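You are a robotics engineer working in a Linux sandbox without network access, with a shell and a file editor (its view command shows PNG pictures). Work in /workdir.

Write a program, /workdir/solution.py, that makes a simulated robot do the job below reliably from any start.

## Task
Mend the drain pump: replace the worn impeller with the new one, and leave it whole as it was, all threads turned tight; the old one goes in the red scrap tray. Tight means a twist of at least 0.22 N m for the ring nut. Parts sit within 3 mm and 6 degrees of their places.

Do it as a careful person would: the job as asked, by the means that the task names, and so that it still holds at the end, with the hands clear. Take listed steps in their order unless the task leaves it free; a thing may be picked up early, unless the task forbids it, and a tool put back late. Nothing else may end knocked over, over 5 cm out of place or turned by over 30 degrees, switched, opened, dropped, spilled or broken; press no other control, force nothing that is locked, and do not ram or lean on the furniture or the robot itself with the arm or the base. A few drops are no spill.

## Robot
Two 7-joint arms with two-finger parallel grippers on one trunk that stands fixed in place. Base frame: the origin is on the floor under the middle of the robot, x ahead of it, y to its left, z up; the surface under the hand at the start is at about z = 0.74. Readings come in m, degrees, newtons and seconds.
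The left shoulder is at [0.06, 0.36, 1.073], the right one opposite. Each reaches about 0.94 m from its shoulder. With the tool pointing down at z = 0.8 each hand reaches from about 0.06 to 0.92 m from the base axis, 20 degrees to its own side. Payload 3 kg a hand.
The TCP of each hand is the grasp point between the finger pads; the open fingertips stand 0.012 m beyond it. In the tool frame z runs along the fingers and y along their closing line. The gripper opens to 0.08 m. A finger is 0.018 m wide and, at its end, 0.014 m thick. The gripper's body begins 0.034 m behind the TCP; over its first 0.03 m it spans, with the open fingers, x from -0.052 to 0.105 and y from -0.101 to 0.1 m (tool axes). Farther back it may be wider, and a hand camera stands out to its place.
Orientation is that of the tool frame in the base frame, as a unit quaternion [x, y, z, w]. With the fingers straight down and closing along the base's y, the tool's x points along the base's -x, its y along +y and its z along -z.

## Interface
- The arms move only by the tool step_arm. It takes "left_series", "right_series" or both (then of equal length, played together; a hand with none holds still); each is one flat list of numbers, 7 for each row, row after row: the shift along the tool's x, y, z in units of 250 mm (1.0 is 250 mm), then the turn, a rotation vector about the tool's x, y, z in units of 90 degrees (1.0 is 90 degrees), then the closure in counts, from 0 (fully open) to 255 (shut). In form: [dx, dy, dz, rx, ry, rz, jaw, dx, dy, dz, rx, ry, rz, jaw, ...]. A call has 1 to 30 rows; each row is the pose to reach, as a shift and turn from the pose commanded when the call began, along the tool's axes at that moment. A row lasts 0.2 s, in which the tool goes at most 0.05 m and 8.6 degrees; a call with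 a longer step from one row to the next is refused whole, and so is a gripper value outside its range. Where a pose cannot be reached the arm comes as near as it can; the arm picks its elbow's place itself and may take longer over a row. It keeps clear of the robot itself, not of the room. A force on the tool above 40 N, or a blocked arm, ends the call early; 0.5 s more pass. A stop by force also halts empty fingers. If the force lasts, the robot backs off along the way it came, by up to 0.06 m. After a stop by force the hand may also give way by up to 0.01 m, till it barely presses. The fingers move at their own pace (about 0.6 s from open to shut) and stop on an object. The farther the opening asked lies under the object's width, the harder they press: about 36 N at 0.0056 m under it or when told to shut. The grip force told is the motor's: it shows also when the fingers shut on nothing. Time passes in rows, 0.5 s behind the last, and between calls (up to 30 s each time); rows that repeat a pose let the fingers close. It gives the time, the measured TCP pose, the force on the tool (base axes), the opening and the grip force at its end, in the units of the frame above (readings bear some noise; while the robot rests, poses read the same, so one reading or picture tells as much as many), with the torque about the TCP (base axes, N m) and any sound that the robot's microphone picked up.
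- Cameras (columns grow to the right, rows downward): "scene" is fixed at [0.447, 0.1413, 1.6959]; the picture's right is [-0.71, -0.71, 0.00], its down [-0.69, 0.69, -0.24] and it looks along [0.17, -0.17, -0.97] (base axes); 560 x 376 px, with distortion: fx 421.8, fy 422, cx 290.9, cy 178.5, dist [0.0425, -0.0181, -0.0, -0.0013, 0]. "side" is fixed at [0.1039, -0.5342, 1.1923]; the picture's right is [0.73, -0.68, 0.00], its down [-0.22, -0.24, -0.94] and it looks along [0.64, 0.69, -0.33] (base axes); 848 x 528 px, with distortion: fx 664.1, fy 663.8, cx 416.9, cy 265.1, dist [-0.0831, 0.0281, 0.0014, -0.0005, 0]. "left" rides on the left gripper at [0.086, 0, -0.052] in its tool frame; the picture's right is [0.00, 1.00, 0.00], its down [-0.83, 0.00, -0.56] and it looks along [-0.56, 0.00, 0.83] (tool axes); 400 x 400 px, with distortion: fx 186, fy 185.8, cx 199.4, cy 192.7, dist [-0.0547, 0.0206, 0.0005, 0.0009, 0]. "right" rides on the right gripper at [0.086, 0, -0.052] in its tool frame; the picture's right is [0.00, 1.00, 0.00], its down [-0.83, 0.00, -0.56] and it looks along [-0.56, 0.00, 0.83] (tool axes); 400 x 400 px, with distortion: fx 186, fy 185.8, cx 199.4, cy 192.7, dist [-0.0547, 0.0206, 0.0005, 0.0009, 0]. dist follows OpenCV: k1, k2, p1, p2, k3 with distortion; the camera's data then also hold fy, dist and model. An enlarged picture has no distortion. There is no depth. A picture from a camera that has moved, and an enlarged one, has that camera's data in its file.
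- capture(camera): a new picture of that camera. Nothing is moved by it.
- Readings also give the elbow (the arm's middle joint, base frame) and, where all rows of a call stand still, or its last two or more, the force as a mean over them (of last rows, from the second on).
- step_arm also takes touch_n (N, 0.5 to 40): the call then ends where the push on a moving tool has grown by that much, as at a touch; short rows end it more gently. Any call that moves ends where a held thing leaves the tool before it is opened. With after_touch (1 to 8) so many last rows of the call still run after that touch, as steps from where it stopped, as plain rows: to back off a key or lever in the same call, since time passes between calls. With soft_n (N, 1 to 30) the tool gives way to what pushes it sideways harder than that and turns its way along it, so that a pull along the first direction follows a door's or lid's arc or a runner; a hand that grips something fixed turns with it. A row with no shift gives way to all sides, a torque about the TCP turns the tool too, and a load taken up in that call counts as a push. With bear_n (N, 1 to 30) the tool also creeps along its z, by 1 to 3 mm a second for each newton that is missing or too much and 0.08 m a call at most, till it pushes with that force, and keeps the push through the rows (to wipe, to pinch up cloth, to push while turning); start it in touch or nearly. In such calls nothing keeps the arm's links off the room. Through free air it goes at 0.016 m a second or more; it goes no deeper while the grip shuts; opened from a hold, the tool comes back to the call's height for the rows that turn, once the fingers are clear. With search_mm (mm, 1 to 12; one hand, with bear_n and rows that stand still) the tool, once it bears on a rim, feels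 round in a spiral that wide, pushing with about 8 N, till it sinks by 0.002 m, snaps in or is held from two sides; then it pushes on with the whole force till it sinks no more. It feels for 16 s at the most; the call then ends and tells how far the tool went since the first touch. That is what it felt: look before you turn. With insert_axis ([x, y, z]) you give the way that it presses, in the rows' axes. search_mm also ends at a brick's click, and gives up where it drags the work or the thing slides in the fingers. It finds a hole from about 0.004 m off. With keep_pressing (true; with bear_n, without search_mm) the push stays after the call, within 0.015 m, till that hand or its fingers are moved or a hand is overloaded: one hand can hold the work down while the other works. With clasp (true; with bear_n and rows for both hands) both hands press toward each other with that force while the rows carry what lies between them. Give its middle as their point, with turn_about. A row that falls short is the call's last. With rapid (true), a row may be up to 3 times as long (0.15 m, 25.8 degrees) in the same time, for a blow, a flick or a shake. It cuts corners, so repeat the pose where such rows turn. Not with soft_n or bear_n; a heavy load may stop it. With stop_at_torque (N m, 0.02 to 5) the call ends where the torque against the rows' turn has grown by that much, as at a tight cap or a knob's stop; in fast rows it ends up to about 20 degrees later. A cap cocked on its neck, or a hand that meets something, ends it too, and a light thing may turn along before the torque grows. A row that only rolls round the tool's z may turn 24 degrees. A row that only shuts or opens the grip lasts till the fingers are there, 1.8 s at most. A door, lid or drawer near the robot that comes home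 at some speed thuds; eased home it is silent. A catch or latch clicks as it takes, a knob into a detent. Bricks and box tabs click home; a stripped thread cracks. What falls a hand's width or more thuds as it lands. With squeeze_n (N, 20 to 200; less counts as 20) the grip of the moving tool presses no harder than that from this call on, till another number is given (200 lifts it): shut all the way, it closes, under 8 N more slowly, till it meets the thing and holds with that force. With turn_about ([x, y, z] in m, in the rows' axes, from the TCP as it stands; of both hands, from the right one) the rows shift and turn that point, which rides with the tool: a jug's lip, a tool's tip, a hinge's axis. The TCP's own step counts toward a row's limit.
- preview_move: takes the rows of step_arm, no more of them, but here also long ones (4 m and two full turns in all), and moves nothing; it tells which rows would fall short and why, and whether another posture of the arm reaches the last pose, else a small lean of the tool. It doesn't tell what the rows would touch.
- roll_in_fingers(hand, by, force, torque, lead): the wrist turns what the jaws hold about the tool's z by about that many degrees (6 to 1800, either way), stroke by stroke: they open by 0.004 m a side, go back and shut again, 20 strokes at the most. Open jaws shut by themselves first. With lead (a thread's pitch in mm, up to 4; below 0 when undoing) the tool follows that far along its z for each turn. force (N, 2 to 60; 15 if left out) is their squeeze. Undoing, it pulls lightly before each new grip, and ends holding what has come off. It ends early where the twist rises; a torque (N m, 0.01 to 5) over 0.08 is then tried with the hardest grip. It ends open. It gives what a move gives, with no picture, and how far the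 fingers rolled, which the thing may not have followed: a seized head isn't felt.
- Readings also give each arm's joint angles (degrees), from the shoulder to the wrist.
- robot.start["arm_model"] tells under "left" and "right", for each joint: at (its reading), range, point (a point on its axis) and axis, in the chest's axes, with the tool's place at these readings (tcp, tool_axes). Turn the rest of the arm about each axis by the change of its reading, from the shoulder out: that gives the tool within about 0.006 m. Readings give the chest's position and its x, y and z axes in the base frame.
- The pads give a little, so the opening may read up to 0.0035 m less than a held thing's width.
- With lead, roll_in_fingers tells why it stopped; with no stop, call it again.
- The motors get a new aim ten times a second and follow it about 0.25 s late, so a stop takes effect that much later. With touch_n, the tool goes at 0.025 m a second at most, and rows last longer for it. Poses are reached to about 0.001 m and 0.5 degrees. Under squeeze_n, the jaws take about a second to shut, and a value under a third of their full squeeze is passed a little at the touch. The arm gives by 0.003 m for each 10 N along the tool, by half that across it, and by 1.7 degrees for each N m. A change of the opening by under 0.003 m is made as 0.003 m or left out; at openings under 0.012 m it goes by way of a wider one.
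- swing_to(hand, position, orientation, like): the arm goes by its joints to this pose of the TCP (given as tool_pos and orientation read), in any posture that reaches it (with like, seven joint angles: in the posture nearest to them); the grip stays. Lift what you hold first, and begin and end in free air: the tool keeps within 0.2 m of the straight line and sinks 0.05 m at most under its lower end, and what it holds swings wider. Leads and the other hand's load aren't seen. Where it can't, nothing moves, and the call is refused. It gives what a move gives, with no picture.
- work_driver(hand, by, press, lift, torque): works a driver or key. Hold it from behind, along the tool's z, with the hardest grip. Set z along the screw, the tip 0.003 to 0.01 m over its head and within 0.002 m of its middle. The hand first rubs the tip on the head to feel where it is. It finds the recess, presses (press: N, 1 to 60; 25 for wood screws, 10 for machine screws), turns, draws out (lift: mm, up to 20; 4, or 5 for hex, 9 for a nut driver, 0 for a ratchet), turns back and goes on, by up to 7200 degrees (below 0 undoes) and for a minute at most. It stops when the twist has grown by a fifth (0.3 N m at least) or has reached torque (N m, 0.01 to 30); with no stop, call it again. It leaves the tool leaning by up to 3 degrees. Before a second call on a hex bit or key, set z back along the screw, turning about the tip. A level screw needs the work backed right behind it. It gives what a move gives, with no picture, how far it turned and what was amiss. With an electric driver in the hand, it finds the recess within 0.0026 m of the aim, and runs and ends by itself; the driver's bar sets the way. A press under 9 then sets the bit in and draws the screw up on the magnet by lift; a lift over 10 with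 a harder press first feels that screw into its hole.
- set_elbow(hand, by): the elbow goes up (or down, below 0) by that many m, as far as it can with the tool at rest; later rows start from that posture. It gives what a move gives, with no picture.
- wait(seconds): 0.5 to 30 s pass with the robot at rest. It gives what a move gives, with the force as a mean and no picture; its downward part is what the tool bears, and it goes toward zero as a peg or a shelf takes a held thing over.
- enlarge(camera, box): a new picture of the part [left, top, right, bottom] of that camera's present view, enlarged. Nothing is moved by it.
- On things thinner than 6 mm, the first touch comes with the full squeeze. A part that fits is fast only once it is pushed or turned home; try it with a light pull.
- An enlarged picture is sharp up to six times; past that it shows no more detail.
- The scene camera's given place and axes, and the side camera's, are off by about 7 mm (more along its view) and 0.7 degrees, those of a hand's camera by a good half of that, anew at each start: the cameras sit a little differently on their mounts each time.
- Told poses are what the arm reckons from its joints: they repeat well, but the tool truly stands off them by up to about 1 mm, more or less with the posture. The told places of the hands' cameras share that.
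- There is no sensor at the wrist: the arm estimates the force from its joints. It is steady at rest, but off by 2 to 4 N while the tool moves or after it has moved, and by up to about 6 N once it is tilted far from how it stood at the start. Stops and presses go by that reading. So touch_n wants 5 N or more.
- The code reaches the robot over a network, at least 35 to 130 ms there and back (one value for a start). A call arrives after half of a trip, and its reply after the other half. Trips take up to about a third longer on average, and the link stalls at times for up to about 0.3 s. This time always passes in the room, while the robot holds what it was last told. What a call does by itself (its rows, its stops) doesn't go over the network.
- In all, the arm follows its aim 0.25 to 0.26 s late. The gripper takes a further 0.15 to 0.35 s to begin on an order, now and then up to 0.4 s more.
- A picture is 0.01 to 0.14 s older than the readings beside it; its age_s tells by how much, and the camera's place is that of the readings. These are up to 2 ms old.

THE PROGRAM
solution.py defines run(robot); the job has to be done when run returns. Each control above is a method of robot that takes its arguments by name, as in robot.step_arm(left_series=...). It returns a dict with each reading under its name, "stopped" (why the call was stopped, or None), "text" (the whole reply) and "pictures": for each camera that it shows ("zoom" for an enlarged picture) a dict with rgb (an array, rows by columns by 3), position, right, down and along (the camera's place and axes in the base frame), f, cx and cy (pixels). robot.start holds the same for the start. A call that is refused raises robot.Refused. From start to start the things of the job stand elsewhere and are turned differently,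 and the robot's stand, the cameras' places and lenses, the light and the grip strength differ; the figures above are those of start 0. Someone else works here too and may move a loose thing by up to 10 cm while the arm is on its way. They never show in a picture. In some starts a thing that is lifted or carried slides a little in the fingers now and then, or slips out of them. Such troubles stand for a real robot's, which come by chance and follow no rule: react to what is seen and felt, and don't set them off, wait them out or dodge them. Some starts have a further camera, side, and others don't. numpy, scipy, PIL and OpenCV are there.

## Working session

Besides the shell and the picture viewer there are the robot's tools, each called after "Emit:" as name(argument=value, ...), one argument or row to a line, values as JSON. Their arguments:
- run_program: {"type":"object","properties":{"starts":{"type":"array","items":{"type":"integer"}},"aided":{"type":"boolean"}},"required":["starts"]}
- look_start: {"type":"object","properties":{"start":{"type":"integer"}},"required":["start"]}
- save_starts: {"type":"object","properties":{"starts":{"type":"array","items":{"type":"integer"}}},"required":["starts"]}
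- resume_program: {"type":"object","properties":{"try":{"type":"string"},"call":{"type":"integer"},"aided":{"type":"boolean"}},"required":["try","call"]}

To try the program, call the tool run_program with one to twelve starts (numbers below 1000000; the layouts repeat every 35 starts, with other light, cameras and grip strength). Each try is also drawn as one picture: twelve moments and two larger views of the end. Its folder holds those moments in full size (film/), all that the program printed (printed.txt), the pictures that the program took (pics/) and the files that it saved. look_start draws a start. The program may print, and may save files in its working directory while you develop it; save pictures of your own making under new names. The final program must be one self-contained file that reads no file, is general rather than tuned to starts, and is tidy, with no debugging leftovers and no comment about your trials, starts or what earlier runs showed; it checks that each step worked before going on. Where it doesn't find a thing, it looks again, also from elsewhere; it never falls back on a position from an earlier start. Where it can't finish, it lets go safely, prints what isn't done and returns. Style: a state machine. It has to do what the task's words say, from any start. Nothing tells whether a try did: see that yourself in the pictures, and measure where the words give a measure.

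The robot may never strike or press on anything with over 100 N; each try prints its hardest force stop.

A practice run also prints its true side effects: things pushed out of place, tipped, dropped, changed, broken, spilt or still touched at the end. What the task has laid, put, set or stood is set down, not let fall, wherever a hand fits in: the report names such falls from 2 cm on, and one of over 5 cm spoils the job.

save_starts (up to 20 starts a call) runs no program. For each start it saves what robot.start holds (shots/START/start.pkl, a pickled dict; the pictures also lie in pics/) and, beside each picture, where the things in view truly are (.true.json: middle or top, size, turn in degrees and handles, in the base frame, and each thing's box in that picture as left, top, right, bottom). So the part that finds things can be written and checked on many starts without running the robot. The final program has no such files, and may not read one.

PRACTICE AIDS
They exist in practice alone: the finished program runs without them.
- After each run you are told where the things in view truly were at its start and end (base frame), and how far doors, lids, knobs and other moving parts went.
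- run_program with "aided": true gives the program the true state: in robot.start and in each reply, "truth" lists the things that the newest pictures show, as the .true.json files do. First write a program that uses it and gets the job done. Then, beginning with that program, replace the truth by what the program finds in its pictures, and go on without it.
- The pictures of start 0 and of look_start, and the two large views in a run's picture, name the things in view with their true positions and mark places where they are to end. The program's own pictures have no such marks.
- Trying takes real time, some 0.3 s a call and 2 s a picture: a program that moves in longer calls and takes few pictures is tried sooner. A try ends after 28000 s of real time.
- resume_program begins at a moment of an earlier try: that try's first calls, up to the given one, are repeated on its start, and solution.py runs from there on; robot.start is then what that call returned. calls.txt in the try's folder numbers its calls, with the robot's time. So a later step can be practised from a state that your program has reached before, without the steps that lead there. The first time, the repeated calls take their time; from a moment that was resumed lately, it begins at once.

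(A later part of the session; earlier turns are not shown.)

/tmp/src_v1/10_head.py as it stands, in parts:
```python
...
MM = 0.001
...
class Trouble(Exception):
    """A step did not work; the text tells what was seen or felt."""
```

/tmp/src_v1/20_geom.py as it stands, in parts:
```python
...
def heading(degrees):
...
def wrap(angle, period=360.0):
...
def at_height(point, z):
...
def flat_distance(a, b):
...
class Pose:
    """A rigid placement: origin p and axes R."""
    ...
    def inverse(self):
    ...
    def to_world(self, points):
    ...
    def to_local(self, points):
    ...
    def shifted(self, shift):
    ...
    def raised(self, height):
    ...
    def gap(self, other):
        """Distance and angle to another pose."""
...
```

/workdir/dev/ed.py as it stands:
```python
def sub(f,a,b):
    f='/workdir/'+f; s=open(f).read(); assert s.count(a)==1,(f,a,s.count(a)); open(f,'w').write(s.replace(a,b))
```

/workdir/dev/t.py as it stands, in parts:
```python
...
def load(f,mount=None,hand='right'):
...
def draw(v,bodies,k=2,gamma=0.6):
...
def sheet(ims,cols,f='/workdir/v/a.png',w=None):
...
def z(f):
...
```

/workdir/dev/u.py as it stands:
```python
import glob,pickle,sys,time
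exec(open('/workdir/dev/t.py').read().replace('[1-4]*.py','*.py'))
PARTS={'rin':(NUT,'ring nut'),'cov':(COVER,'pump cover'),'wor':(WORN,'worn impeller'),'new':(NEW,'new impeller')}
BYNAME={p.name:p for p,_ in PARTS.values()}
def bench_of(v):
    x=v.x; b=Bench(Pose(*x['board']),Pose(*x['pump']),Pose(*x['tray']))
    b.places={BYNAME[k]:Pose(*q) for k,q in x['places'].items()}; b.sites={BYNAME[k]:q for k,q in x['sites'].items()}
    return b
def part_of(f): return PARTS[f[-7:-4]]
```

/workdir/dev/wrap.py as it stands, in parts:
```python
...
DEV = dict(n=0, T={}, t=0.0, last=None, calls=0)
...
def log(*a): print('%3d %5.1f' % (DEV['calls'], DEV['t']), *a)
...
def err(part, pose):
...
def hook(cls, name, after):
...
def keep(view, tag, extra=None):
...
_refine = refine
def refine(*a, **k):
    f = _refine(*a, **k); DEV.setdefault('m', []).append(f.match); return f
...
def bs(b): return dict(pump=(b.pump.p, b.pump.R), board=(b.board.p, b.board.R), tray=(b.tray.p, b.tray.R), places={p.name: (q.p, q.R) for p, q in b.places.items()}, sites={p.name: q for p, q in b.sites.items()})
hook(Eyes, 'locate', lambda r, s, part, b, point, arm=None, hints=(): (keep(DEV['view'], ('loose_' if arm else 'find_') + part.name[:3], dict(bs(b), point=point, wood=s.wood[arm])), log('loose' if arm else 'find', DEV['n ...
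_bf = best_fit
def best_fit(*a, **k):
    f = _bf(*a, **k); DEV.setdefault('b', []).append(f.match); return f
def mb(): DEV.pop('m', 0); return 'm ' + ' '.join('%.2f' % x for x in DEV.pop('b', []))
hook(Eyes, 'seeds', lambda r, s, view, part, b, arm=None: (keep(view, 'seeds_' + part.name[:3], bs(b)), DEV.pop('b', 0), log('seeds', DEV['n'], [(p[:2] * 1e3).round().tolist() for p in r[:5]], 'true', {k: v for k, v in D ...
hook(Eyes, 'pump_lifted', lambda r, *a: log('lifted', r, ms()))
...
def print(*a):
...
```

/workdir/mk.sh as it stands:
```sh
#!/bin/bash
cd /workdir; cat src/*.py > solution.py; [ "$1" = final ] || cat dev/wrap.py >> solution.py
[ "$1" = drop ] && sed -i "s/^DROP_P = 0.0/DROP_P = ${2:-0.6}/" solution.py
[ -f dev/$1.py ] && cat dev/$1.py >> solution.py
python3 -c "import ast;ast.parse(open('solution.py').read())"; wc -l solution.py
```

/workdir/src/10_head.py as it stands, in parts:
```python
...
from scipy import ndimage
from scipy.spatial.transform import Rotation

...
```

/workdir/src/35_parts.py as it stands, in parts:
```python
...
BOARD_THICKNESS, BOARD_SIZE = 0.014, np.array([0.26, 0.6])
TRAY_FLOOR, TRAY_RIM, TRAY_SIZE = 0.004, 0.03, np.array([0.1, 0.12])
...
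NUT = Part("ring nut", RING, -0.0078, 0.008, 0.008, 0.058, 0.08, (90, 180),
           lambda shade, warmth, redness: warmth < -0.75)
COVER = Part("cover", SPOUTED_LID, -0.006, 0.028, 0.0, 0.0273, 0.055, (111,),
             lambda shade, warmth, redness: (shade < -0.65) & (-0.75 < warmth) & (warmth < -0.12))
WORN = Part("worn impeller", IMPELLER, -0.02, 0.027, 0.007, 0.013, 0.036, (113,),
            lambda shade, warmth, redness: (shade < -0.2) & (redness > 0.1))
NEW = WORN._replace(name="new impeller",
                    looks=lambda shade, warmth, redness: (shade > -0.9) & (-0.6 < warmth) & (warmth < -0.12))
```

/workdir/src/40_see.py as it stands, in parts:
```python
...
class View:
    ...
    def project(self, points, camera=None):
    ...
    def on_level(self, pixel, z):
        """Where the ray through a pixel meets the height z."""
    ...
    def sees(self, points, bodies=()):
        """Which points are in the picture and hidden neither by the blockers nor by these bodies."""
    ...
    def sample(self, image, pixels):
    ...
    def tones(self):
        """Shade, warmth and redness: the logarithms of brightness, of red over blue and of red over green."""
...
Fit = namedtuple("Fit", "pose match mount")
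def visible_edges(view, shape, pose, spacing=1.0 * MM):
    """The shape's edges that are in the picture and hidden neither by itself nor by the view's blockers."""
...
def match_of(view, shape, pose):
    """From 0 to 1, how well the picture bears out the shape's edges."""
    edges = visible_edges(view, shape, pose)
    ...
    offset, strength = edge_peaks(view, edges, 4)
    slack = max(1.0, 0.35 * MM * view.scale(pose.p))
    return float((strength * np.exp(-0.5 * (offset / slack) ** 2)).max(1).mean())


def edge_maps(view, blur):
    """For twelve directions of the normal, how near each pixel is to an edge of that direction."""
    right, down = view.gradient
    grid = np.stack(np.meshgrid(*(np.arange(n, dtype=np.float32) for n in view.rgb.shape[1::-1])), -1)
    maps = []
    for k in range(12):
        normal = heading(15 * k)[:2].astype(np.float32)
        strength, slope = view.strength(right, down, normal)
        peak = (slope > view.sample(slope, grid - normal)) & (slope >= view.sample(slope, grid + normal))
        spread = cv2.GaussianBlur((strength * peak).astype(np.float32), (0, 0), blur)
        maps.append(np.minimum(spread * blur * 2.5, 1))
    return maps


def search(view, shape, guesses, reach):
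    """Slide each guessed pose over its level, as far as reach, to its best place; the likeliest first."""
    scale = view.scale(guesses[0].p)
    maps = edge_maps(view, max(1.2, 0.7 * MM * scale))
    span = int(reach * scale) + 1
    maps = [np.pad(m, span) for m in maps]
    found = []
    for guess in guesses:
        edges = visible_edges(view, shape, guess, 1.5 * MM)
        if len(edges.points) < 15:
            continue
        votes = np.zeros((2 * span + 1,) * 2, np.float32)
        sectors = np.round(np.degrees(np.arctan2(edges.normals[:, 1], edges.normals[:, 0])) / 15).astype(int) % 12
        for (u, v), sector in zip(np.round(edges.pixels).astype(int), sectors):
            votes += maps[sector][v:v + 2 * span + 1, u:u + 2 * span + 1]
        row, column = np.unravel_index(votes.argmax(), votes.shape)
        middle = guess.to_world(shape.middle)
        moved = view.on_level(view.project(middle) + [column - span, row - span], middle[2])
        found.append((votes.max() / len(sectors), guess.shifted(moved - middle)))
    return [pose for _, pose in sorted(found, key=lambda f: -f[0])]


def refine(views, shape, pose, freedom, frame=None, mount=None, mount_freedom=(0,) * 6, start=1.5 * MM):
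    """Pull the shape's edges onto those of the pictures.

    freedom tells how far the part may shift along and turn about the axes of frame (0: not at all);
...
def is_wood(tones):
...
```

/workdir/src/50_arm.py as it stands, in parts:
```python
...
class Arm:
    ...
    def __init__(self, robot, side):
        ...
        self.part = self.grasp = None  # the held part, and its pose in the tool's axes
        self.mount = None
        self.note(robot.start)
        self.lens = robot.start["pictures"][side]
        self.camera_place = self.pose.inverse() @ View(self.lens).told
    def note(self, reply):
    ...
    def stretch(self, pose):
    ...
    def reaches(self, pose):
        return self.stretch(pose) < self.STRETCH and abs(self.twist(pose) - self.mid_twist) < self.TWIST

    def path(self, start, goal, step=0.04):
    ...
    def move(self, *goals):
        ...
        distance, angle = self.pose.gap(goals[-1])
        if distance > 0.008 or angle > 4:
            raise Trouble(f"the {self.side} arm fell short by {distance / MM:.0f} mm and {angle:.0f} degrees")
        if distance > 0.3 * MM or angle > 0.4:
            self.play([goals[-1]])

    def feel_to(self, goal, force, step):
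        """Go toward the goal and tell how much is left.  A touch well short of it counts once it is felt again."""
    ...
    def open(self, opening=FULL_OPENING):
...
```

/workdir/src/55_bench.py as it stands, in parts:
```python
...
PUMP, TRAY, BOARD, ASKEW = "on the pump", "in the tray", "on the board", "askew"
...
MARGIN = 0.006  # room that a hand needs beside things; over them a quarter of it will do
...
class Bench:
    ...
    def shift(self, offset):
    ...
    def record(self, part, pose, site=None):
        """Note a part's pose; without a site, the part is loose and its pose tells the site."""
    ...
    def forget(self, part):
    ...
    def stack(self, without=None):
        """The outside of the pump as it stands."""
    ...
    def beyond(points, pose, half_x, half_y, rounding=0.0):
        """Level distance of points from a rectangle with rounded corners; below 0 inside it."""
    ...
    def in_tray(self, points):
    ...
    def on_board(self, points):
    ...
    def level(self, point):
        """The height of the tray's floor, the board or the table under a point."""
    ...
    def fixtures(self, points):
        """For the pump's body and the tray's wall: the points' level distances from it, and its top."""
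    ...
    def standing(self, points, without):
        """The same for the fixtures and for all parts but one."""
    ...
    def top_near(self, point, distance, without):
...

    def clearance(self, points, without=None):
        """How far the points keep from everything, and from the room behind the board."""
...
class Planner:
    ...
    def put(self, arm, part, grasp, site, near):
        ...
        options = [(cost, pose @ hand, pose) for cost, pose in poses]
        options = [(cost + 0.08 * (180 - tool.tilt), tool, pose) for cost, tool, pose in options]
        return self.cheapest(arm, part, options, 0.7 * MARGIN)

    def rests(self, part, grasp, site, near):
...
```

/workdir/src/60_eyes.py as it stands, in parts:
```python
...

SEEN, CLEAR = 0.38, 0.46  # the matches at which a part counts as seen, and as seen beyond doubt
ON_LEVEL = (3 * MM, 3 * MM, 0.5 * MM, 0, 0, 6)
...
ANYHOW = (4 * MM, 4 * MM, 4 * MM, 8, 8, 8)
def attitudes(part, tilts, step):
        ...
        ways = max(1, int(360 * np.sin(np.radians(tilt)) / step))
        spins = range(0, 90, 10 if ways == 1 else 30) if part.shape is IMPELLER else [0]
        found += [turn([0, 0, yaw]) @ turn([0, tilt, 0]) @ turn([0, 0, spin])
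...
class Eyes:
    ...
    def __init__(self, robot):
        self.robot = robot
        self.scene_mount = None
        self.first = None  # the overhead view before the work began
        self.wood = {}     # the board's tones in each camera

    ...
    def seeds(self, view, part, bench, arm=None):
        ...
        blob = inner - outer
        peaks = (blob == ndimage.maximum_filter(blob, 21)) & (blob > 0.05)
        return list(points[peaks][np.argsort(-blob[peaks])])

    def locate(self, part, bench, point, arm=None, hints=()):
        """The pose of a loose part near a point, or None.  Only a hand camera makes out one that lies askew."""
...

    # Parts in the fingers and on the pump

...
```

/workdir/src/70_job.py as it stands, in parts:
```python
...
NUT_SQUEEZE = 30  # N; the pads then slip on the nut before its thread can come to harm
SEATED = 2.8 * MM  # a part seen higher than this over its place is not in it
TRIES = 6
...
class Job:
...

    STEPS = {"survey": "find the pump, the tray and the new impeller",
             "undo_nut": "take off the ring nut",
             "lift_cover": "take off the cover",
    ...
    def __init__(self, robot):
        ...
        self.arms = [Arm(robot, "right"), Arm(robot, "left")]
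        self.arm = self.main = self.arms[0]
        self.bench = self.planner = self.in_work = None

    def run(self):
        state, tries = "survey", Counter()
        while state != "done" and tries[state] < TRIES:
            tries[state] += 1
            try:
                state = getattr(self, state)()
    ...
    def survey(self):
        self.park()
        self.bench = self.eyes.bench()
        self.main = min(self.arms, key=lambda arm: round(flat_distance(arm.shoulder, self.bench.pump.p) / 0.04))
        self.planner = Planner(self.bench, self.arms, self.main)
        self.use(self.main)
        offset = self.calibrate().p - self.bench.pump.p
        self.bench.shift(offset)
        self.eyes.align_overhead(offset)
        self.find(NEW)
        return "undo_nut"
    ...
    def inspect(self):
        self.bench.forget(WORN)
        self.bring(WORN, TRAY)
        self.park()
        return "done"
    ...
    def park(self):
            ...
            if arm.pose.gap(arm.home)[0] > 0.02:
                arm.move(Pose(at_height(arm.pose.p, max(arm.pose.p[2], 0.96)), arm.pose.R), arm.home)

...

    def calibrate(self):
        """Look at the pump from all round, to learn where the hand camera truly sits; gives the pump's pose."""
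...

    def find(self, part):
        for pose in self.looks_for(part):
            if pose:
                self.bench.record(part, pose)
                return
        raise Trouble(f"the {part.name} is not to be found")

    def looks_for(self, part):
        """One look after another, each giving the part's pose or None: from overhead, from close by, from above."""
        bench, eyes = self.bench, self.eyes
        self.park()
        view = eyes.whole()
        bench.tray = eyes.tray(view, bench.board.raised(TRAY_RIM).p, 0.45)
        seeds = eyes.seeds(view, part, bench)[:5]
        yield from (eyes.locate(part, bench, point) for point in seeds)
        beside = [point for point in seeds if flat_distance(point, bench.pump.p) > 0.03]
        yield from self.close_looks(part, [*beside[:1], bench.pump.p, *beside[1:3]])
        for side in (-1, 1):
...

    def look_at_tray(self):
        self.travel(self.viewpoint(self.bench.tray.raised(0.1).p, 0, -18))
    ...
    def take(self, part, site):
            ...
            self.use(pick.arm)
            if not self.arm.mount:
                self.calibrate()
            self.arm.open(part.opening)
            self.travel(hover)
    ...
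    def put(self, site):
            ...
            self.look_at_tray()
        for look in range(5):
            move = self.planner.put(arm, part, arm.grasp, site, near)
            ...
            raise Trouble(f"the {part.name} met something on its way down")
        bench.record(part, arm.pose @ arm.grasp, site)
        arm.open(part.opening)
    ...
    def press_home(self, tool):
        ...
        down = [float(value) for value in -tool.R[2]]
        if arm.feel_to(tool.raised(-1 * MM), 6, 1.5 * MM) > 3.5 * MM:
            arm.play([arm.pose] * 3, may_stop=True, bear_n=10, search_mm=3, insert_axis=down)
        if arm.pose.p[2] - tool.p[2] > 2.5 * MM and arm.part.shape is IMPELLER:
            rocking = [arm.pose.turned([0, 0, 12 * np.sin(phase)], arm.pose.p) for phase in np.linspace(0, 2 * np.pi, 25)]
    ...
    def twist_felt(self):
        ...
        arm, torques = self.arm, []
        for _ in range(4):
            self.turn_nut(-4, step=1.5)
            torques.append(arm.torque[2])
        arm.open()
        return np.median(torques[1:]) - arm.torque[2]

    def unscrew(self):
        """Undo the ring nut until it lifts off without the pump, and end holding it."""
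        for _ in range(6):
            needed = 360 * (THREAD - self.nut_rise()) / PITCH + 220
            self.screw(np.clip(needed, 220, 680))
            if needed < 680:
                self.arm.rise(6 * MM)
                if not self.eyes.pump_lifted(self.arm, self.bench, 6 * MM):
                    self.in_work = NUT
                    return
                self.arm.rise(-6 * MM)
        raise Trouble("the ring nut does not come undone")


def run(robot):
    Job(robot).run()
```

View /workdir/v/a.png

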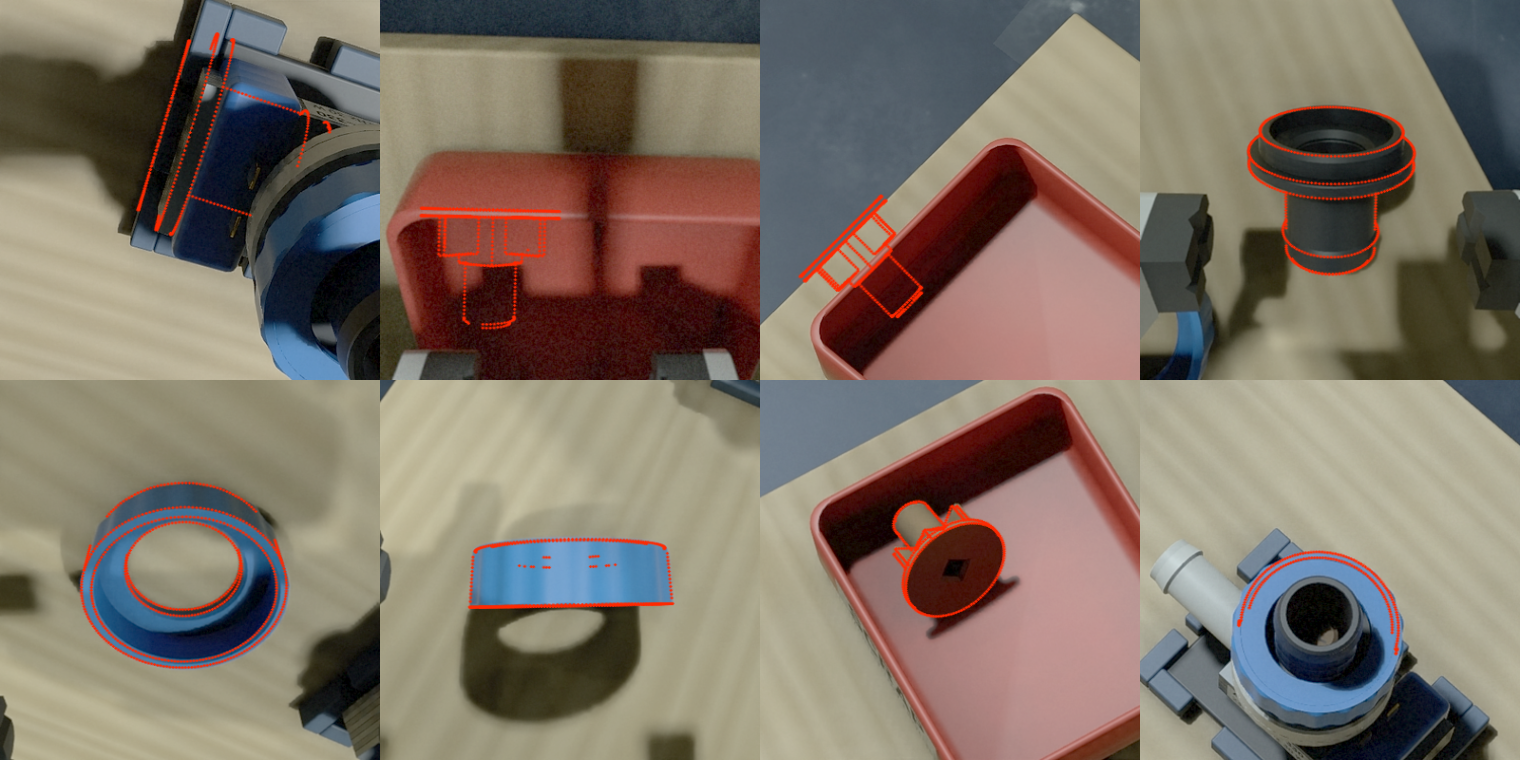

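```bash
cd /workdir && grep -B7 -A3 "fell short by 11" runs/016_start7/log.txt | cut -c1-170; sed -n '/== fit_cover/,/428/p' runs/016_start2/log.txt | grep -v stop\ | cut -c1-170; sed -n '/== scrap_worn/,/== fit_new/p' runs/016_start2/log.txt | grep -E "grip|held|home"| cut -c1-170; python3 - <<'E'
import pickle
s=pickle.load(open('/workdir/shots/0/start.pkl','rb'))
m=s['arm_model']['right']; print(m.keys() if hasattr(m,'keys') else type(m)); print(m)
E
```

```text
184 386.2 seeds 25 [[824.0, -249.0], [681.0, 168.0], [684.0, 108.0], [796.0, -129.0], [811.0, -34.0]] true {'centre': [0.828, -0.25, 0.77], 'tilt': 0}
185 386.2 find 26 new impeller at [ 823.8 -249.3  766.3] err [ 0.  -0.8  0.4] yaw -9/-99 tilt 0.0/0 m 0.59
189 392.4 loose 27 new impeller at [ 828.  -250.8  770.4] err [ 0.6 -0.7  0.4] yaw -8/-99 tilt 0.0/0 m 0.54
192 397.3 feel left 0.9 F [0.1, -1.4, -1.0]
195 400.1 grip right new impeller w 13.0 F 35 [ 828.7 -251.1  788.8] twist 16 tilt 0
199 403.8 held 28 new impeller change [-0.2 -1.1 -0.5] [0.9 0.  0.6] err [ 1.1 -0.4  0.1] yaw -1/-90 tilt 1.1/2 m 0.51 0.56 0.55 0.55
200 403.8 pump 29 [ 806.1 -101.1  820.3]  m 0.49
Trying to fit the new impeller: the right arm fell short by 11 mm and 1 degrees.
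205 409.3 held 30 new impeller change [-1.4 -0.4 -3. ] [-0.3 -5.4  2.8] err [ 0.5 -1.3  0.3] yaw -3/-92 tilt 5.2/4 m 0.45 0.57 0.55 0.56
208 412.0 held 31 new impeller change [0.1 0.1 0. ] [0.2 0.  0.3] err [ 1.2 -1.4  0.2] yaw -0/-90 tilt 0.2/1 m 0.55 0.55 0.54 0.55
210 417.2 feel left 2.1 F [-2.0, -1.0, 2.4]
329 556.2 == fit_cover -> fit_nut
333 561.7 loose 61 ring nut at [ 755.4 -225.5  760.7] err [ 1.9  0.7 -1.2] yaw 180/-180 tilt 178.8/180 m 0.41 0.56
336 589.3 feel left 1.2 F [1.7, 0.1, 1.1]
339 593.0 grip right ring nut w 58.1 F 31 [ 755.9 -227.2  769.5] twist 5 tilt 24
343 599.0 held 62 ring nut change [-0.2 -0.4  0.2] [-0.2  1.7  2. ] err [0.3 0.2 0.8] yaw 42/42 tilt 94.4/94 m 0.55 0.70 0.69 0.61
346 605.5 feel left 2.9 F [-0.1, -1.0, -0.3]
350 608.5 loose 63 ring nut at [ 725.2 -244.1  784.2] err [ 0.5  0.2 -0.8] yaw -62/27 tilt 90.3/90 m 0.14 0.64
353 618.2 loose 64 ring nut at [ 726.5 -246.8  783.2] err [ 0.8  0.1 -1.1] yaw 118/27 tilt 89.4/90 m 0.11 0.52
356 629.3 feel left 0.5 F [0.4, 0.2, -1.0]
364 643.9 held 65 ring nut change [ 2.2  0.4 -0.7] [-0.  -1.   0.1] err [-0.1  0.1  0.4] yaw -15/-178 tilt 1.1/1 m 0.60 0.67 0.67 0.67
365 643.9 pump 66 [ 754.6 -100.1  819.1]  m 0.30
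369 649.7 feel left 52.6 F [3.7, -0.5, -1.7]
Trying to put the ring nut back: the ring nut stops 51 mm over its seat.
Clearing the hands: the right arm fell short by 62 mm and 7 degrees.
374 660.8 feel left 37.8 F [2.9, 1.0, 0.4]
Clearing the hands: the right arm fell short by 428 mm and 155 degrees.
138 269.5 grip right new impeller w 12.9 F 31 [ 733.  -313.9  787.5] twist 16 tilt 0
142 273.4 held 15 new impeller change [ 1.  -1.3 -1.9] [ 1.  -1.  -1.2] err [0.4 0.4 0.9] yaw 91/0 tilt 1.2/2 m 0.48 0.54 0.54 0.54
146 277.3 held 17 new impeller change [-0.3  0.3 -0.2] [ 0.2 -0.   0.5] err [0.7 0.1 0.6] yaw 90/-1 tilt 0.3/1 m 0.57 0.58 0.57 0.58
163 298.6 grip right new impeller w 12.9 F 31 [ 664.2 -145.5  787.3] twist 33 tilt 0
167 302.4 held 20 new impeller change [ 0.  -0.9 -1.6] [ 0.8 -0.9 -1.2] err [0.9 0.9 1.1] yaw 91/0 tilt 1.1/2 m 0.49 0.55 0.55 0.54
171 306.3 held 22 new impeller change [0.7 0.3 1.9] [-0.6  0.   3.3] err [0.5 0.4 1. ] yaw 86/-4 tilt 0.4/1 m 0.54 0.60 0.60 0.58
188 327.7 grip right new impeller w 12.9 F 31 [ 664.9 -143.1  787. ] twist 32 tilt 0
192 331.4 held 25 new impeller change [ 0.2 -0.1 -0. ] [-0.2  0.   0.5] err [1.2 0.8 1.1] yaw -0/-1 tilt 0.1/1 m 0.55 0.56 0.54 0.55
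198 343.6 home at 1.8
dict_keys(['at', 'range', 'point', 'axis', 'slides', 'tcp', 'tool_axes'])
{'at': [4.81, 9.32, 6.18, 110.36, -1.14, 60.36, 11.43], 'range': [[-164.0, 164.0], [-99.0, 99.0], [-164.0, 164.0], [6.0, 174.0], [-164.0, 164.0], [-33.0, 179.0], [-209.0, 119.0]], 'point': [[0.06, -0.36, 0.0], [0.06, -0.36, 0.0], [0.111, -0.3557, 0.3118], [0.1909, -0.3401, 0.2985], [0.5583, -0.2672, 0.1804], [0.5583, -0.2672, 0.1804], [0.6446, -0.2497, 0.0735]], 'axis': [[0.0, 0.0, 1.0], [-0.0838, 0.9965, 0.0], [0.1614, 0.0136, 0.9868], [-0.1891, 0.9818, 0.0174], [0.8519, 0.1729, -0.4943], [-0.1988, 0.98, 0.0001], [0.0002, 0.0001, -1.0]], 'slides': [False, False, False, False, False, False, False], 'tcp': [0.6446, -0.2497, -0.0265], 'tool_axes': [[-1.0, -0.0006, -0.0002], [-0.0006, 1.0, 0.0001], [0.0002, 0.0001, -1.0]]}
```

```bash
cd /workdir && python3 - <<'E'
exec(open('/workdir/dev/ed.py').read())
f='src/40_see.py'
sub(f,'''    """From 0 to 1, how well the picture bears out the shape's edges."""''','''    """From 0 to 1, how well the picture bears out the shape's edges; those that coincide in it count once."""''')
sub(f,'''    slack = max(1.0, 0.35 * MM * view.scale(pose.p))
    return float((strength * np.exp(-0.5 * (offset / slack) ** 2)).max(1).mean())''','''    slack = max(1.0, 0.35 * MM * view.scale(pose.p))
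    crowding = np.exp(-0.5 * (cdist(edges.pixels, edges.pixels) / (2 * slack)) ** 2).sum(1)
    return float(np.average((strength * np.exp(-0.5 * (offset / slack) ** 2)).max(1), weights=1 / crowding))''')
s=open('/workdir/'+f).read()
a=s.index('def edge_maps'); b=s.index('def refine')
s=s[:a]+'''def edge_maps(view, blur):
    """For twelve directions of the normal, how near each pixel is to an edge of that direction."""
    right, down = view.gradient
    grid = np.stack(np.meshgrid(*(np.arange(n, dtype=np.float32) for n in view.rgb.shape[1::-1])), -1)
    maps = []
    for k in range(12):
        normal = heading(15 * k)[:2].astype(np.float32)
        strength, slope = view.strength(right, down, normal)
        peak = (slope > view.sample(slope, grid - normal)) & (slope >= view.sample(slope, grid + normal))
        spread = cv2.GaussianBlur((strength * peak).astype(np.float32), (0, 0), blur)
        maps.append(np.minimum(spread * blur * 2.5, 1))
    return maps


def search(view, shape, guesses, reach):
    """Slide each guessed pose over its level, as far as reach, to its best place; the likeliest first."""
    scale = view.scale(guesses[len(guesses) // 2].p)
    blur = max(1.2, 0.7 * MM * scale)
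    stride = max(1, int(0.8 * blur))
    span = int(reach * scale / stride) + 1
    maps = [np.pad(each[::stride, ::stride], span + 1)[1:, 1:] for each in edge_maps(view, blur)]
    found = []
    for guess in guesses:
        edges = visible_edges(view, shape, guess, 2 * MM)
        if len(edges.points) < 15:
            continue
        sectors = np.round(np.degrees(np.arctan2(edges.normals[:, 1], edges.normals[:, 0])) / 15).astype(int) % 12
        _, apart = np.unique(edges.pixels // (2 * blur) @ [1, 1000], return_index=True)
        votes = np.zeros((2 * span + 1,) * 2, np.float32)
        for (u, v), sector in zip(np.round(edges.pixels[apart] / stride).astype(int), sectors[apart]):
            votes += maps[sector][v:v + 2 * span + 1, u:u + 2 * span + 1]
        row, column = np.unravel_index(votes.argmax(), votes.shape)
        middle = guess.to_world(shape.middle)
        moved = view.on_level(view.project(middle) + stride * np.array([column - span, row - span]), middle[2])
        found.append((votes.max() / (len(apart) + 15), guess.shifted(moved - middle)))
    return [pose for _, pose in sorted(found, key=lambda each: -each[0])]


'''+s[b:]
a=s.index('def best_fit'); b=s.index('def calibrate')
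s=s[:a]+'''def fits(view, shape, guesses, reach, freedom, axes=None, count=3, start=1.5 * MM):
    """Search about the guesses and refine the likeliest placements."""
    return [refine([view], shape, pose, freedom, Pose(pose.to_world(shape.middle), axes), start=start)
            for pose in search(view, shape, guesses, reach)[:count]]


def best_fit(view, shape, guesses, *terms):
    return max(fits(view, shape, guesses, *terms), key=lambda fit: fit.match, default=Fit(guesses[0], 0.0, None))


'''+s[b:]
open('/workdir/'+f,'w').write(s)
sub('src/10_head.py','from scipy.spatial.transform','from scipy.spatial.distance import cdist\nfrom scipy.spatial.transform')

f='src/60_eyes.py'
s=open('/workdir/'+f).read()
a=s.index('    def locate'); b=s.index('    # Parts in the fingers')
s=s[:a]+'''    def closeup(self, arm, part, bench, point):
        view = self.zoom(point, part.shape.size + 0.025, arm)
        view.blockers.append((bench.stack(without=part), bench.pump))
        return view

    def locate(self, arm, views, part, bench, point, hints=()):
        """The pose of a loose part near a point, or None.  It takes two views to find one that lies askew."""
        shape, ground = part.shape, at_height(point, bench.level(point))

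        def resting(tilts):
            return [shape.resting(axes, ground) for axes in attitudes(part, tilts, 12)]

        def anyhow(view):
            heights = np.arange(ground[2] + 0.012, bench.top_near(point, shape.size + 0.02, part) + 0.035, 0.014)
            middles = [view.on_level(view.project(point), z) for z in heights]
            return [Pose(middle - axes @ shape.middle, axes) for middle in middles
                    for axes in attitudes(part, range(0, 181, 15), 18)]

        def rounds():
            for view in views if hints else ():
                yield fits(view, shape, hints, 0.01, ANYHOW), ANYHOW
            for view in views:
                yield [fit for tilt in (0, *part.lying) if tilt % 180 == 0
                       for fit in fits(view, shape, resting([tilt]), 0.025, ON_LEVEL, count=2)], ON_LEVEL
                yield fits(view, shape, resting(part.lying[:1]), 0.025, LYING), LYING
            for view in views if len(views) > 1 else ():
                yield fits(view, shape, anyhow(view), 0.025, ANYHOW, count=12, start=3 * MM), ANYHOW

        pose, to_beat = None, SEEN
        for found, freedom in rounds():
            if len(views) > 1:
                found = [refine(views, shape, fit.pose, freedom) for fit in found if fit.match > 0.25]
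            found = [fit for fit in found if fit.match > to_beat and bench.admits(part, fit.pose)
                     and self.colour_share(arm, views, part, fit.pose) > 0.2]
            if found:
                pose, match, _ = max(found, key=lambda fit: fit.match)
                if match > CLEAR:
                    break
                to_beat = match + 0.04
        return pose

    def colour_share(self, arm, views, part, pose):
        points = pose.to_world(part.shape.core)
        like = [self.looks_like(part, view.sample(view.tones, view.project(points)[None])[0], arm)[view.sees(points)]
                for view in views]
        return np.concatenate([*like, [False]]).mean()

'''+s[b:]
s=s.replace('''        self.scene_mount = None
        self.first = self.whole()
''','''        self.scene_mount = None
        self.first = self.whole()
''')
s=s.replace("range(0, 90, 10 if ways == 1 else 30)","range(0, 90, 10 if ways == 1 else 45)")
open('/workdir/'+f,'w').write(s)

sub('src/55_bench.py','''    def clearance(self''','''    def admits(self, part, pose):
        """Whether a part can be in a pose: round the pump's axis, or else inside nothing and over the ground."""
        core, middle = pose.to_world(part.shape.core), pose.to_world(part.shape.middle)
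        if flat_distance(middle, self.pump.p) < 0.015:
            return middle[2] > self.pump.p[2] + part.seat + part.shape.middle[2] - 0.005
        inside = np.any([(beside < -0.002) & (core[:, 2] < top - 0.002) for beside, top in self.fixtures(core)], 0)
        return inside.mean() < 0.12 and core[:, 2].min() > self.level(middle) - 0.006

    def clearance(self''')
sub('src/55_bench.py','''        options = [(cost + 0.08 * (180 - tool.tilt), tool, pose) for cost, tool, pose in options]
        return self.cheapest(arm, part, options, 0.7 * MARGIN)''','''        options = [(cost + 0.08 * (180 - tool.tilt), tool, pose) for cost, tool, pose in options
                   if site != PUMP or tool.tilt > 168]
        return self.cheapest(arm, part, options, (0.45 if site == PUMP else 0.7) * MARGIN)''')

f='src/50_arm.py'
sub(f,'''        self.mount = None
''','''        self.mount = None
        self.missed = []               # poses of which it fell short
''')
sub(f,'''        return self.stretch(pose) < self.STRETCH and abs(self.twist(pose) - self.mid_twist) < self.TWIST
''','''        return (self.stretch(pose) < self.STRETCH and abs(self.twist(pose) - self.mid_twist) < self.TWIST
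                and not any(np.less(pose.gap(other), (0.06, 20)).all() for other in self.missed))
''')
sub(f,'''        if distance > 0.008 or angle > 4:
''','''        if distance > 0.008 or angle > 4:
            self.missed += [goals[-1]] if goals[-1].tilt < 160 else []
''')
sub(f,'''    def feel_to(''','''    def go_home(self):
        """Go up and to the side, out of the overhead camera's view; by the joints if no straight way does it."""
        try:
            self.move(Pose(at_height(self.pose.p, max(self.pose.p[2], 0.96)), self.pose.R), self.home)
        except Trouble:
            self.note(self.robot.swing_to(hand=self.side, position=self.home.p.tolist(), orientation=[0.0, 1.0, 0.0, 0.0],
                                          like=list(self.robot.start[self.side + "_joint angles"])))

    def feel_to(''')

f='src/70_job.py'
s=open('/workdir/'+f).read()
a=s.index('    def looks_for'); b=s.index('    def look_at_tray')
s=s[:a]+'''    def likely_points(self, part):
        """Points where a part may be: as seen from overhead, on the pump, and as seen from above each end of the board."""
        bench, eyes = self.bench, self.eyes
        self.park()
        view = eyes.whole()
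        bench.tray = eyes.tray(view, bench.board.raised(TRAY_RIM).p, 0.45)
        seeds = eyes.seeds(view, part, bench)[:3]
        seeds.insert(0 if not seeds or flat_distance(seeds[0], bench.pump.p) < 0.06 else 1, bench.pump.p)
        yield from seeds
        for side in (-1, 1):
            self.look_from(bench.board.to_world((-0.06, 0.12 * side, 0.25)), 0, 15)
            yield from eyes.seeds(eyes.whole(self.arm), part, bench, self.arm)[:2]

    def look_from(self, point, twist, lean):
        """Bring the open hand to a point, or near it; the other hand if the main one is too far."""
        self.use(min(self.arms, key=lambda arm: (max(flat_distance(arm.shoulder, point), 0.84), arm is not self.main)))
        self.arm.open()
        self.travel(self.viewpoint(point, twist, lean))

    def look_at(self, part):
        """Update a part's place from the hand camera, and tell whether it is still there."""
        arm, bench, known = self.arm, self.bench, self.bench.places[part]
        if bench.sites[part] == PUMP:
            fit = self.eyes.pump(arm, bench, part)
            bench.places[part] = fit.pose if fit.match > SEEN else Pose(bench.pump.raised(part.seat).p, fit.pose.R)
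            return True
        point, hints = known.to_world(part.shape.middle), [known] if bench.sites[part] == ASKEW else []
        pose = self.eyes.locate(arm, [self.eyes.closeup(arm, part, bench, point)], part, bench, point, hints)
        bench.forget(part)
        if pose:
            bench.record(part, pose)
        return pose is not None

'''+s[b:]
a=s.index('    def find('); b=s.index('    def likely_points')
s=s[:a]+'''    def find(self, part):
        """Look at one likely point after another from two sides, until both views show the part."""
        bench = self.bench
        seats = [bench.pump.raised(part.seat + rise) for rise in (0, 0.004, 0.008, 0.012)]
        for point in self.likely_points(part):
            height = bench.top_near(point, 0.06, part) + (0.08 if bench.on_board(point) else 0.15)
            views = []
            for twist in (0, 80):
                self.look_from(at_height(point, height), twist, 0)
                views.append(self.eyes.closeup(self.arm, part, bench, point))
            pose = self.eyes.locate(self.arm, views, part, bench, point, seats if point is bench.pump.p else [])
            if pose:
                bench.record(part, pose)
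                return
        raise Trouble(f"the {part.name} is not to be found")

'''+s[b:]
open('/workdir/'+f,'w').write(s)
sub(f,'''    STEPS = {"survey": "find the pump, the tray and the new impeller",
''','''    STEPS = {"survey": "find the pump and the tray",
             "find_new": "find the new impeller",
''')
sub(f,'''        self.use(self.main)
        offset = self.calibrate().p - self.bench.pump.p
        self.bench.shift(offset)
        self.eyes.align_overhead(offset)
        self.find(NEW)''','''        self.arm = self.main
        offset = self.calibrate().p - self.bench.pump.p
        self.bench.shift(offset)
        self.eyes.align_overhead(offset)
        return "find_new"

    def find_new(self):
        self.find(NEW)''')
sub(f,'''        self.bench.forget(WORN)
        self.bring(WORN, TRAY)
        self.park()''','''        self.park()
        seeds = self.eyes.seeds(self.eyes.whole(), WORN, self.bench)
        if not (seeds and self.bench.in_tray(seeds[0])):
            self.bench.forget(WORN)
            self.bring(WORN, TRAY)
            self.park()''')
sub(f,'''                arm.move(Pose(at_height(arm.pose.p, max(arm.pose.p[2], 0.96)), arm.pose.R), arm.home)''','''                arm.go_home()''')
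sub(f,'''            self.park()
            self.arm = arm
''','''            self.park()
            self.arm = arm
        if not arm.mount:
            self.calibrate()
''')
sub(f,'''            if not self.arm.mount:
                self.calibrate()
''','')
s=open('/workdir/'+f).read()
a=s.index('        for look in range(5):'); b=s.index('        bench.record(part, arm.pose @ arm.grasp, site)')
s=s[:a]+'''        for _ in range(4):
            move = self.planner.put(arm, part, arm.grasp, site, near)
            if not move:
                site, move = BOARD, self.planner.put(arm, part, arm.grasp, BOARD, near)
            if not move:
                raise Trouble(f"as it is held, the {part.name} cannot be set down")
            self.travel(move.tool.raised({BOARD: 0.025, TRAY: 0.045, PUMP: 0.055}[site]))
            arm.grasp = self.eyes.held(arm)
            if site == PUMP:
                self.eyes.pump(arm, bench)
                move = move._replace(pose=Pose(at_height(bench.pump.p, move.pose.p[2]), move.pose.R))
            near, tool = move.pose.p, move.pose @ arm.grasp.inverse()
            if np.less(tool.gap(move.tool), (4 * MM, 5)).all():
                break
        else:
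            raise Trouble(f"the {part.name} does not keep still in the fingers")
        arm.move(tool.raised(0.025 if site == BOARD else 0.045))
        if site == PUMP:
            self.press_home(tool)
        elif arm.feel_to(tool.raised(-1.5 * MM), 6, 2 * MM) > 6 * MM:
            bench.blocked.append(near)
            raise Trouble(f"the {part.name} met something on its way down")
'''+s[b:]
s=s.replace("- tool.p[2] > 2.5 * MM","- tool.p[2] > SEATED").replace("SEATED = 2.8 * MM  # a part seen higher than this over its place is not in it","SEATED = 3 * MM   # a part that is seen or felt higher than this over its place is not in it").replace("1.5 * MM) > 3.5 * MM","1.5 * MM) > SEATED")
open('/workdir/'+f,'w').write(s)
sub('src/60_eyes.py','''        peaks = (blob == ndimage.maximum_filter(blob, 21)) & (blob > 0.05)
''','''        peaks = (blob == ndimage.maximum_filter(blob, 21)) & (blob > 0.06)
        peaks &= (bench.beyond(points, bench.board, *BOARD_SIZE / 2) < 0.15) & (bench.board.to_local(points)[..., 0] < 0.16)
''')

f='dev/wrap.py'
s=open('/workdir/'+f).read()
a=s.index("hook(Eyes, 'locate'"); b=s.index("hook(Eyes, 'seeds'")
s=s[:a]+'''hook(Eyes, 'locate', lambda r, s, arm, views, part, b, point, hints=(): ([keep(v, ('loose_' if len(views) == 1 else 'find%d_' % i) + part.name[:3], dict(bs(b), point=point, wood=s.wood[arm], hints=[(h.p, h.R) for h in hints])) for i, v in enumerate(views)], log('loose' if len(views) == 1 else 'find', DEV['n'], part.name, 'at', point * 1e3, r and err(part, r), r and ' '.join('%.2f' % match_of(v, part.shape, r) for v in views), DEV.pop('m', 0) and '')))
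'''+s[b:]
open('/workdir/'+f,'w').write(s)
E
cat > dev/f1.py <<'E'
exec(open('/workdir/dev/u.py').read())
# single-view regression over stored hand views
import collections
res=collections.defaultdict(list)
for f in sorted(glob.glob('runs/01[456]*/z*_loose_*.pkl')):
    v=z(f); part,name=part_of(f); t=v.T.get(name)
    if not t or 'places' not in v.x: continue
    b=bench_of(v); e=Eyes(None); e.wood={'a':v.x.get('wood',np.median(v.tones[is_wood(v.tones)],0) if is_wood(v.tones).mean()>.03 else np.array([4.7,.3,.05]))}
    v.blockers.append((b.stack(without=part),b.pump))
    pt=v.x.get('point',None)
    if pt is None: pt=np.array(t['centre'])+[.003,.002,0]
    t0=time.time(); p=e.locate('a',[v],part,b,pt)
    d=p and np.linalg.norm(p.to_world(part.shape.middle)-t['centre'])*1e3
    if not p or d>3: print(f,'true',t['centre'],t['tilt'],'pt',pt.round(3),d,p and match_of(v,part.shape,p))
    else: res[name].append((match_of(v,part.shape,p),d,time.time()-t0))
for k,r in res.items(): r=np.array(r); print(k,len(r),np.percentile(r[:,0],[0,10,50,100]).round(2),r[:,1].mean().round(2),r[:,2].mean().round(2))
E
python3 dev/f1.py
```

```text
runs/016_start4/z014_loose_cov.pkl true [0.754, -0.1, 0.834] 0 pt [ 0.768 -0.141  0.766] None None
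runs/016_start4/z021_loose_cov.pkl true [0.754, -0.1, 0.834] 0 pt [ 0.751 -0.141  0.766] None None
runs/016_start4/z028_loose_cov.pkl true [0.754, -0.1, 0.834] 0 pt [ 0.763 -0.141  0.766] None None
runs/016_start4/z035_loose_cov.pkl true [0.754, -0.1, 0.834] 0 pt [ 0.753 -0.141  0.766] None None
runs/016_start4/z042_loose_cov.pkl true [0.754, -0.1, 0.834] 0 pt [ 0.753 -0.141  0.766] None None
runs/016_start7/z016_loose_wor.pkl true [0.806, -0.101, 0.816] 0 pt [0.818 0.166 0.767] None None
ring nut 26 [0.52 0.56 0.63 0.75] 1.07 0.54
pump cover 29 [0.42 0.47 0.58 0.72] 1.01 0.33
worn impeller 18 [0.4  0.52 0.58 0.65] 1.35 0.49
new impeller 37 [0.52 0.53 0.58 0.66] 1.26 0.43
```

```bash
cd /workdir && cat > dev/f2.py <<'E'
exec(open('/workdir/dev/u.py').read())
SEEN=0.1; CLEAR=1
out=[]
for f in sorted(glob.glob('runs/01[56]*/z*_loose_*.pkl')+glob.glob('runs/01[56]*/z*_pump_*.pkl')[::3]):
    v=z(f); b=bench_of(v)
    if 'pump_' in f: pt=b.pump.p+[0.03,-0.04,-0.05]; own=None
    else: pt=v.x['point']; own,name=part_of(f)
    e=Eyes(None); e.wood={'a':v.x.get('wood',np.array([4.7,.3,.05]))}
    v.blockers.append((b.stack(),b.pump))
    for part in (NUT,COVER,WORN,NEW):
        t=v.T.get({'cover':'pump cover'}.get(part.name,part.name))
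        if own and part.shape is own.shape and t and np.linalg.norm(np.array(v.T[name]['centre'])-pt)<.03: continue
        if np.random.rand()<.5: continue
        p=e.locate('a',[v],part,b,pt)
        if p: out.append((match_of(v,part.shape,p),part.name,f,round(p.tilt)))
out.sort(reverse=True); print(len(out))
for o in out[:10]: print(o)
E
python3 dev/f2.py
```

```text
10
(0.5228541297893301, 'cover', 'runs/015_start27/z021_loose_rin.pkl', 112)
(0.3166504600776589, 'cover', 'runs/015_start27/z027_pump_rin.pkl', 101)
(0.3058768008493863, 'cover', 'runs/015_start27/z024_pump_rin.pkl', 109)
(0.2712909876117827, 'cover', 'runs/015_start27/z004_pump_rin.pkl', 0)
(0.23591931885486622, 'cover', 'runs/016_start7/z033_loose_new.pkl', 121)
(0.2333802628588374, 'cover', 'runs/015_start1/z006_loose_rin.pkl', 0)
(0.21279102794285656, 'cover', 'runs/016_start7/z042_loose_new.pkl', 118)
(0.21138396726281392, 'cover', 'runs/015_start1/z017_loose_new.pkl', 116)
(0.1624127691020591, 'cover', 'runs/016_start2/z023_loose_new.pkl', 114)
(0.15030835733201464, 'new impeller', 'runs/016_start2/z007_pump_cov.pkl', 122)
```

```bash
cd /workdir && cat > /tmp/a.py <<'E'
exec(open('/workdir/dev/u.py').read())
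SEEN=0.1; CLEAR=1
v=z('runs/015_start27/z021_loose_rin.pkl'); b=bench_of(v); e=Eyes(None); e.wood={'a':v.x['wood']}
p=e.locate('a',[v],COVER,b,v.x['point']); print(e.colour_share('a',[v],COVER,p), len(visible_edges(v,COVER.shape,p).points))
sheet([draw(v,[(COVER.shape,p)],1)],1)
E
python3 /tmp/a.py
```

```text
0.271356783919598 351
```

View /workdir/v/a.png

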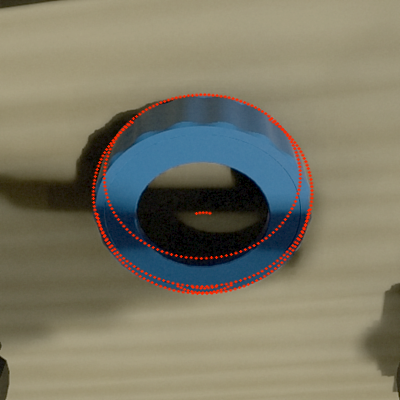

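```bash
cd /workdir && python3 - <<'E'
exec(open('/workdir/dev/ed.py').read())
sub('src/55_bench.py','''        inside = np.any([(beside < -0.002) & (core[:, 2] < top - 0.002) for beside, top in self.fixtures(core)], 0)''','''        inside = np.any([(beside < -0.002) & (core[:, 2] < top - 0.002) for beside, top in self.standing(core, part)], 0)''')
sub('src/60_eyes.py','SEEN, CLEAR = 0.38, 0.46','SEEN, CLEAR = 0.35, 0.46')
sub('dev/f1.py',"d,time.time()-t0))","d,e.colour_share('a',[v],part,p)))")
sub('dev/f1.py',"r[:,2].mean().round(2)","np.sort(r[:,2])[:5].round(2)")
E
python3 dev/f1.py | grep -v true; ./mk.sh drop 0.7
```

```text
ring nut 26 [0.52 0.56 0.63 0.75] 1.07 [0.76 0.79 0.82 0.82 0.83]
pump cover 29 [0.42 0.47 0.58 0.72] 1.01 [0.42 0.43 0.44 0.44 0.54]
worn impeller 18 [0.4  0.52 0.58 0.65] 1.35 [0.35 0.45 0.5  0.52 0.55]
new impeller 37 [0.52 0.53 0.58 0.66] 1.26 [0.5  0.52 0.61 0.65 0.67]
1550 solution.py
```

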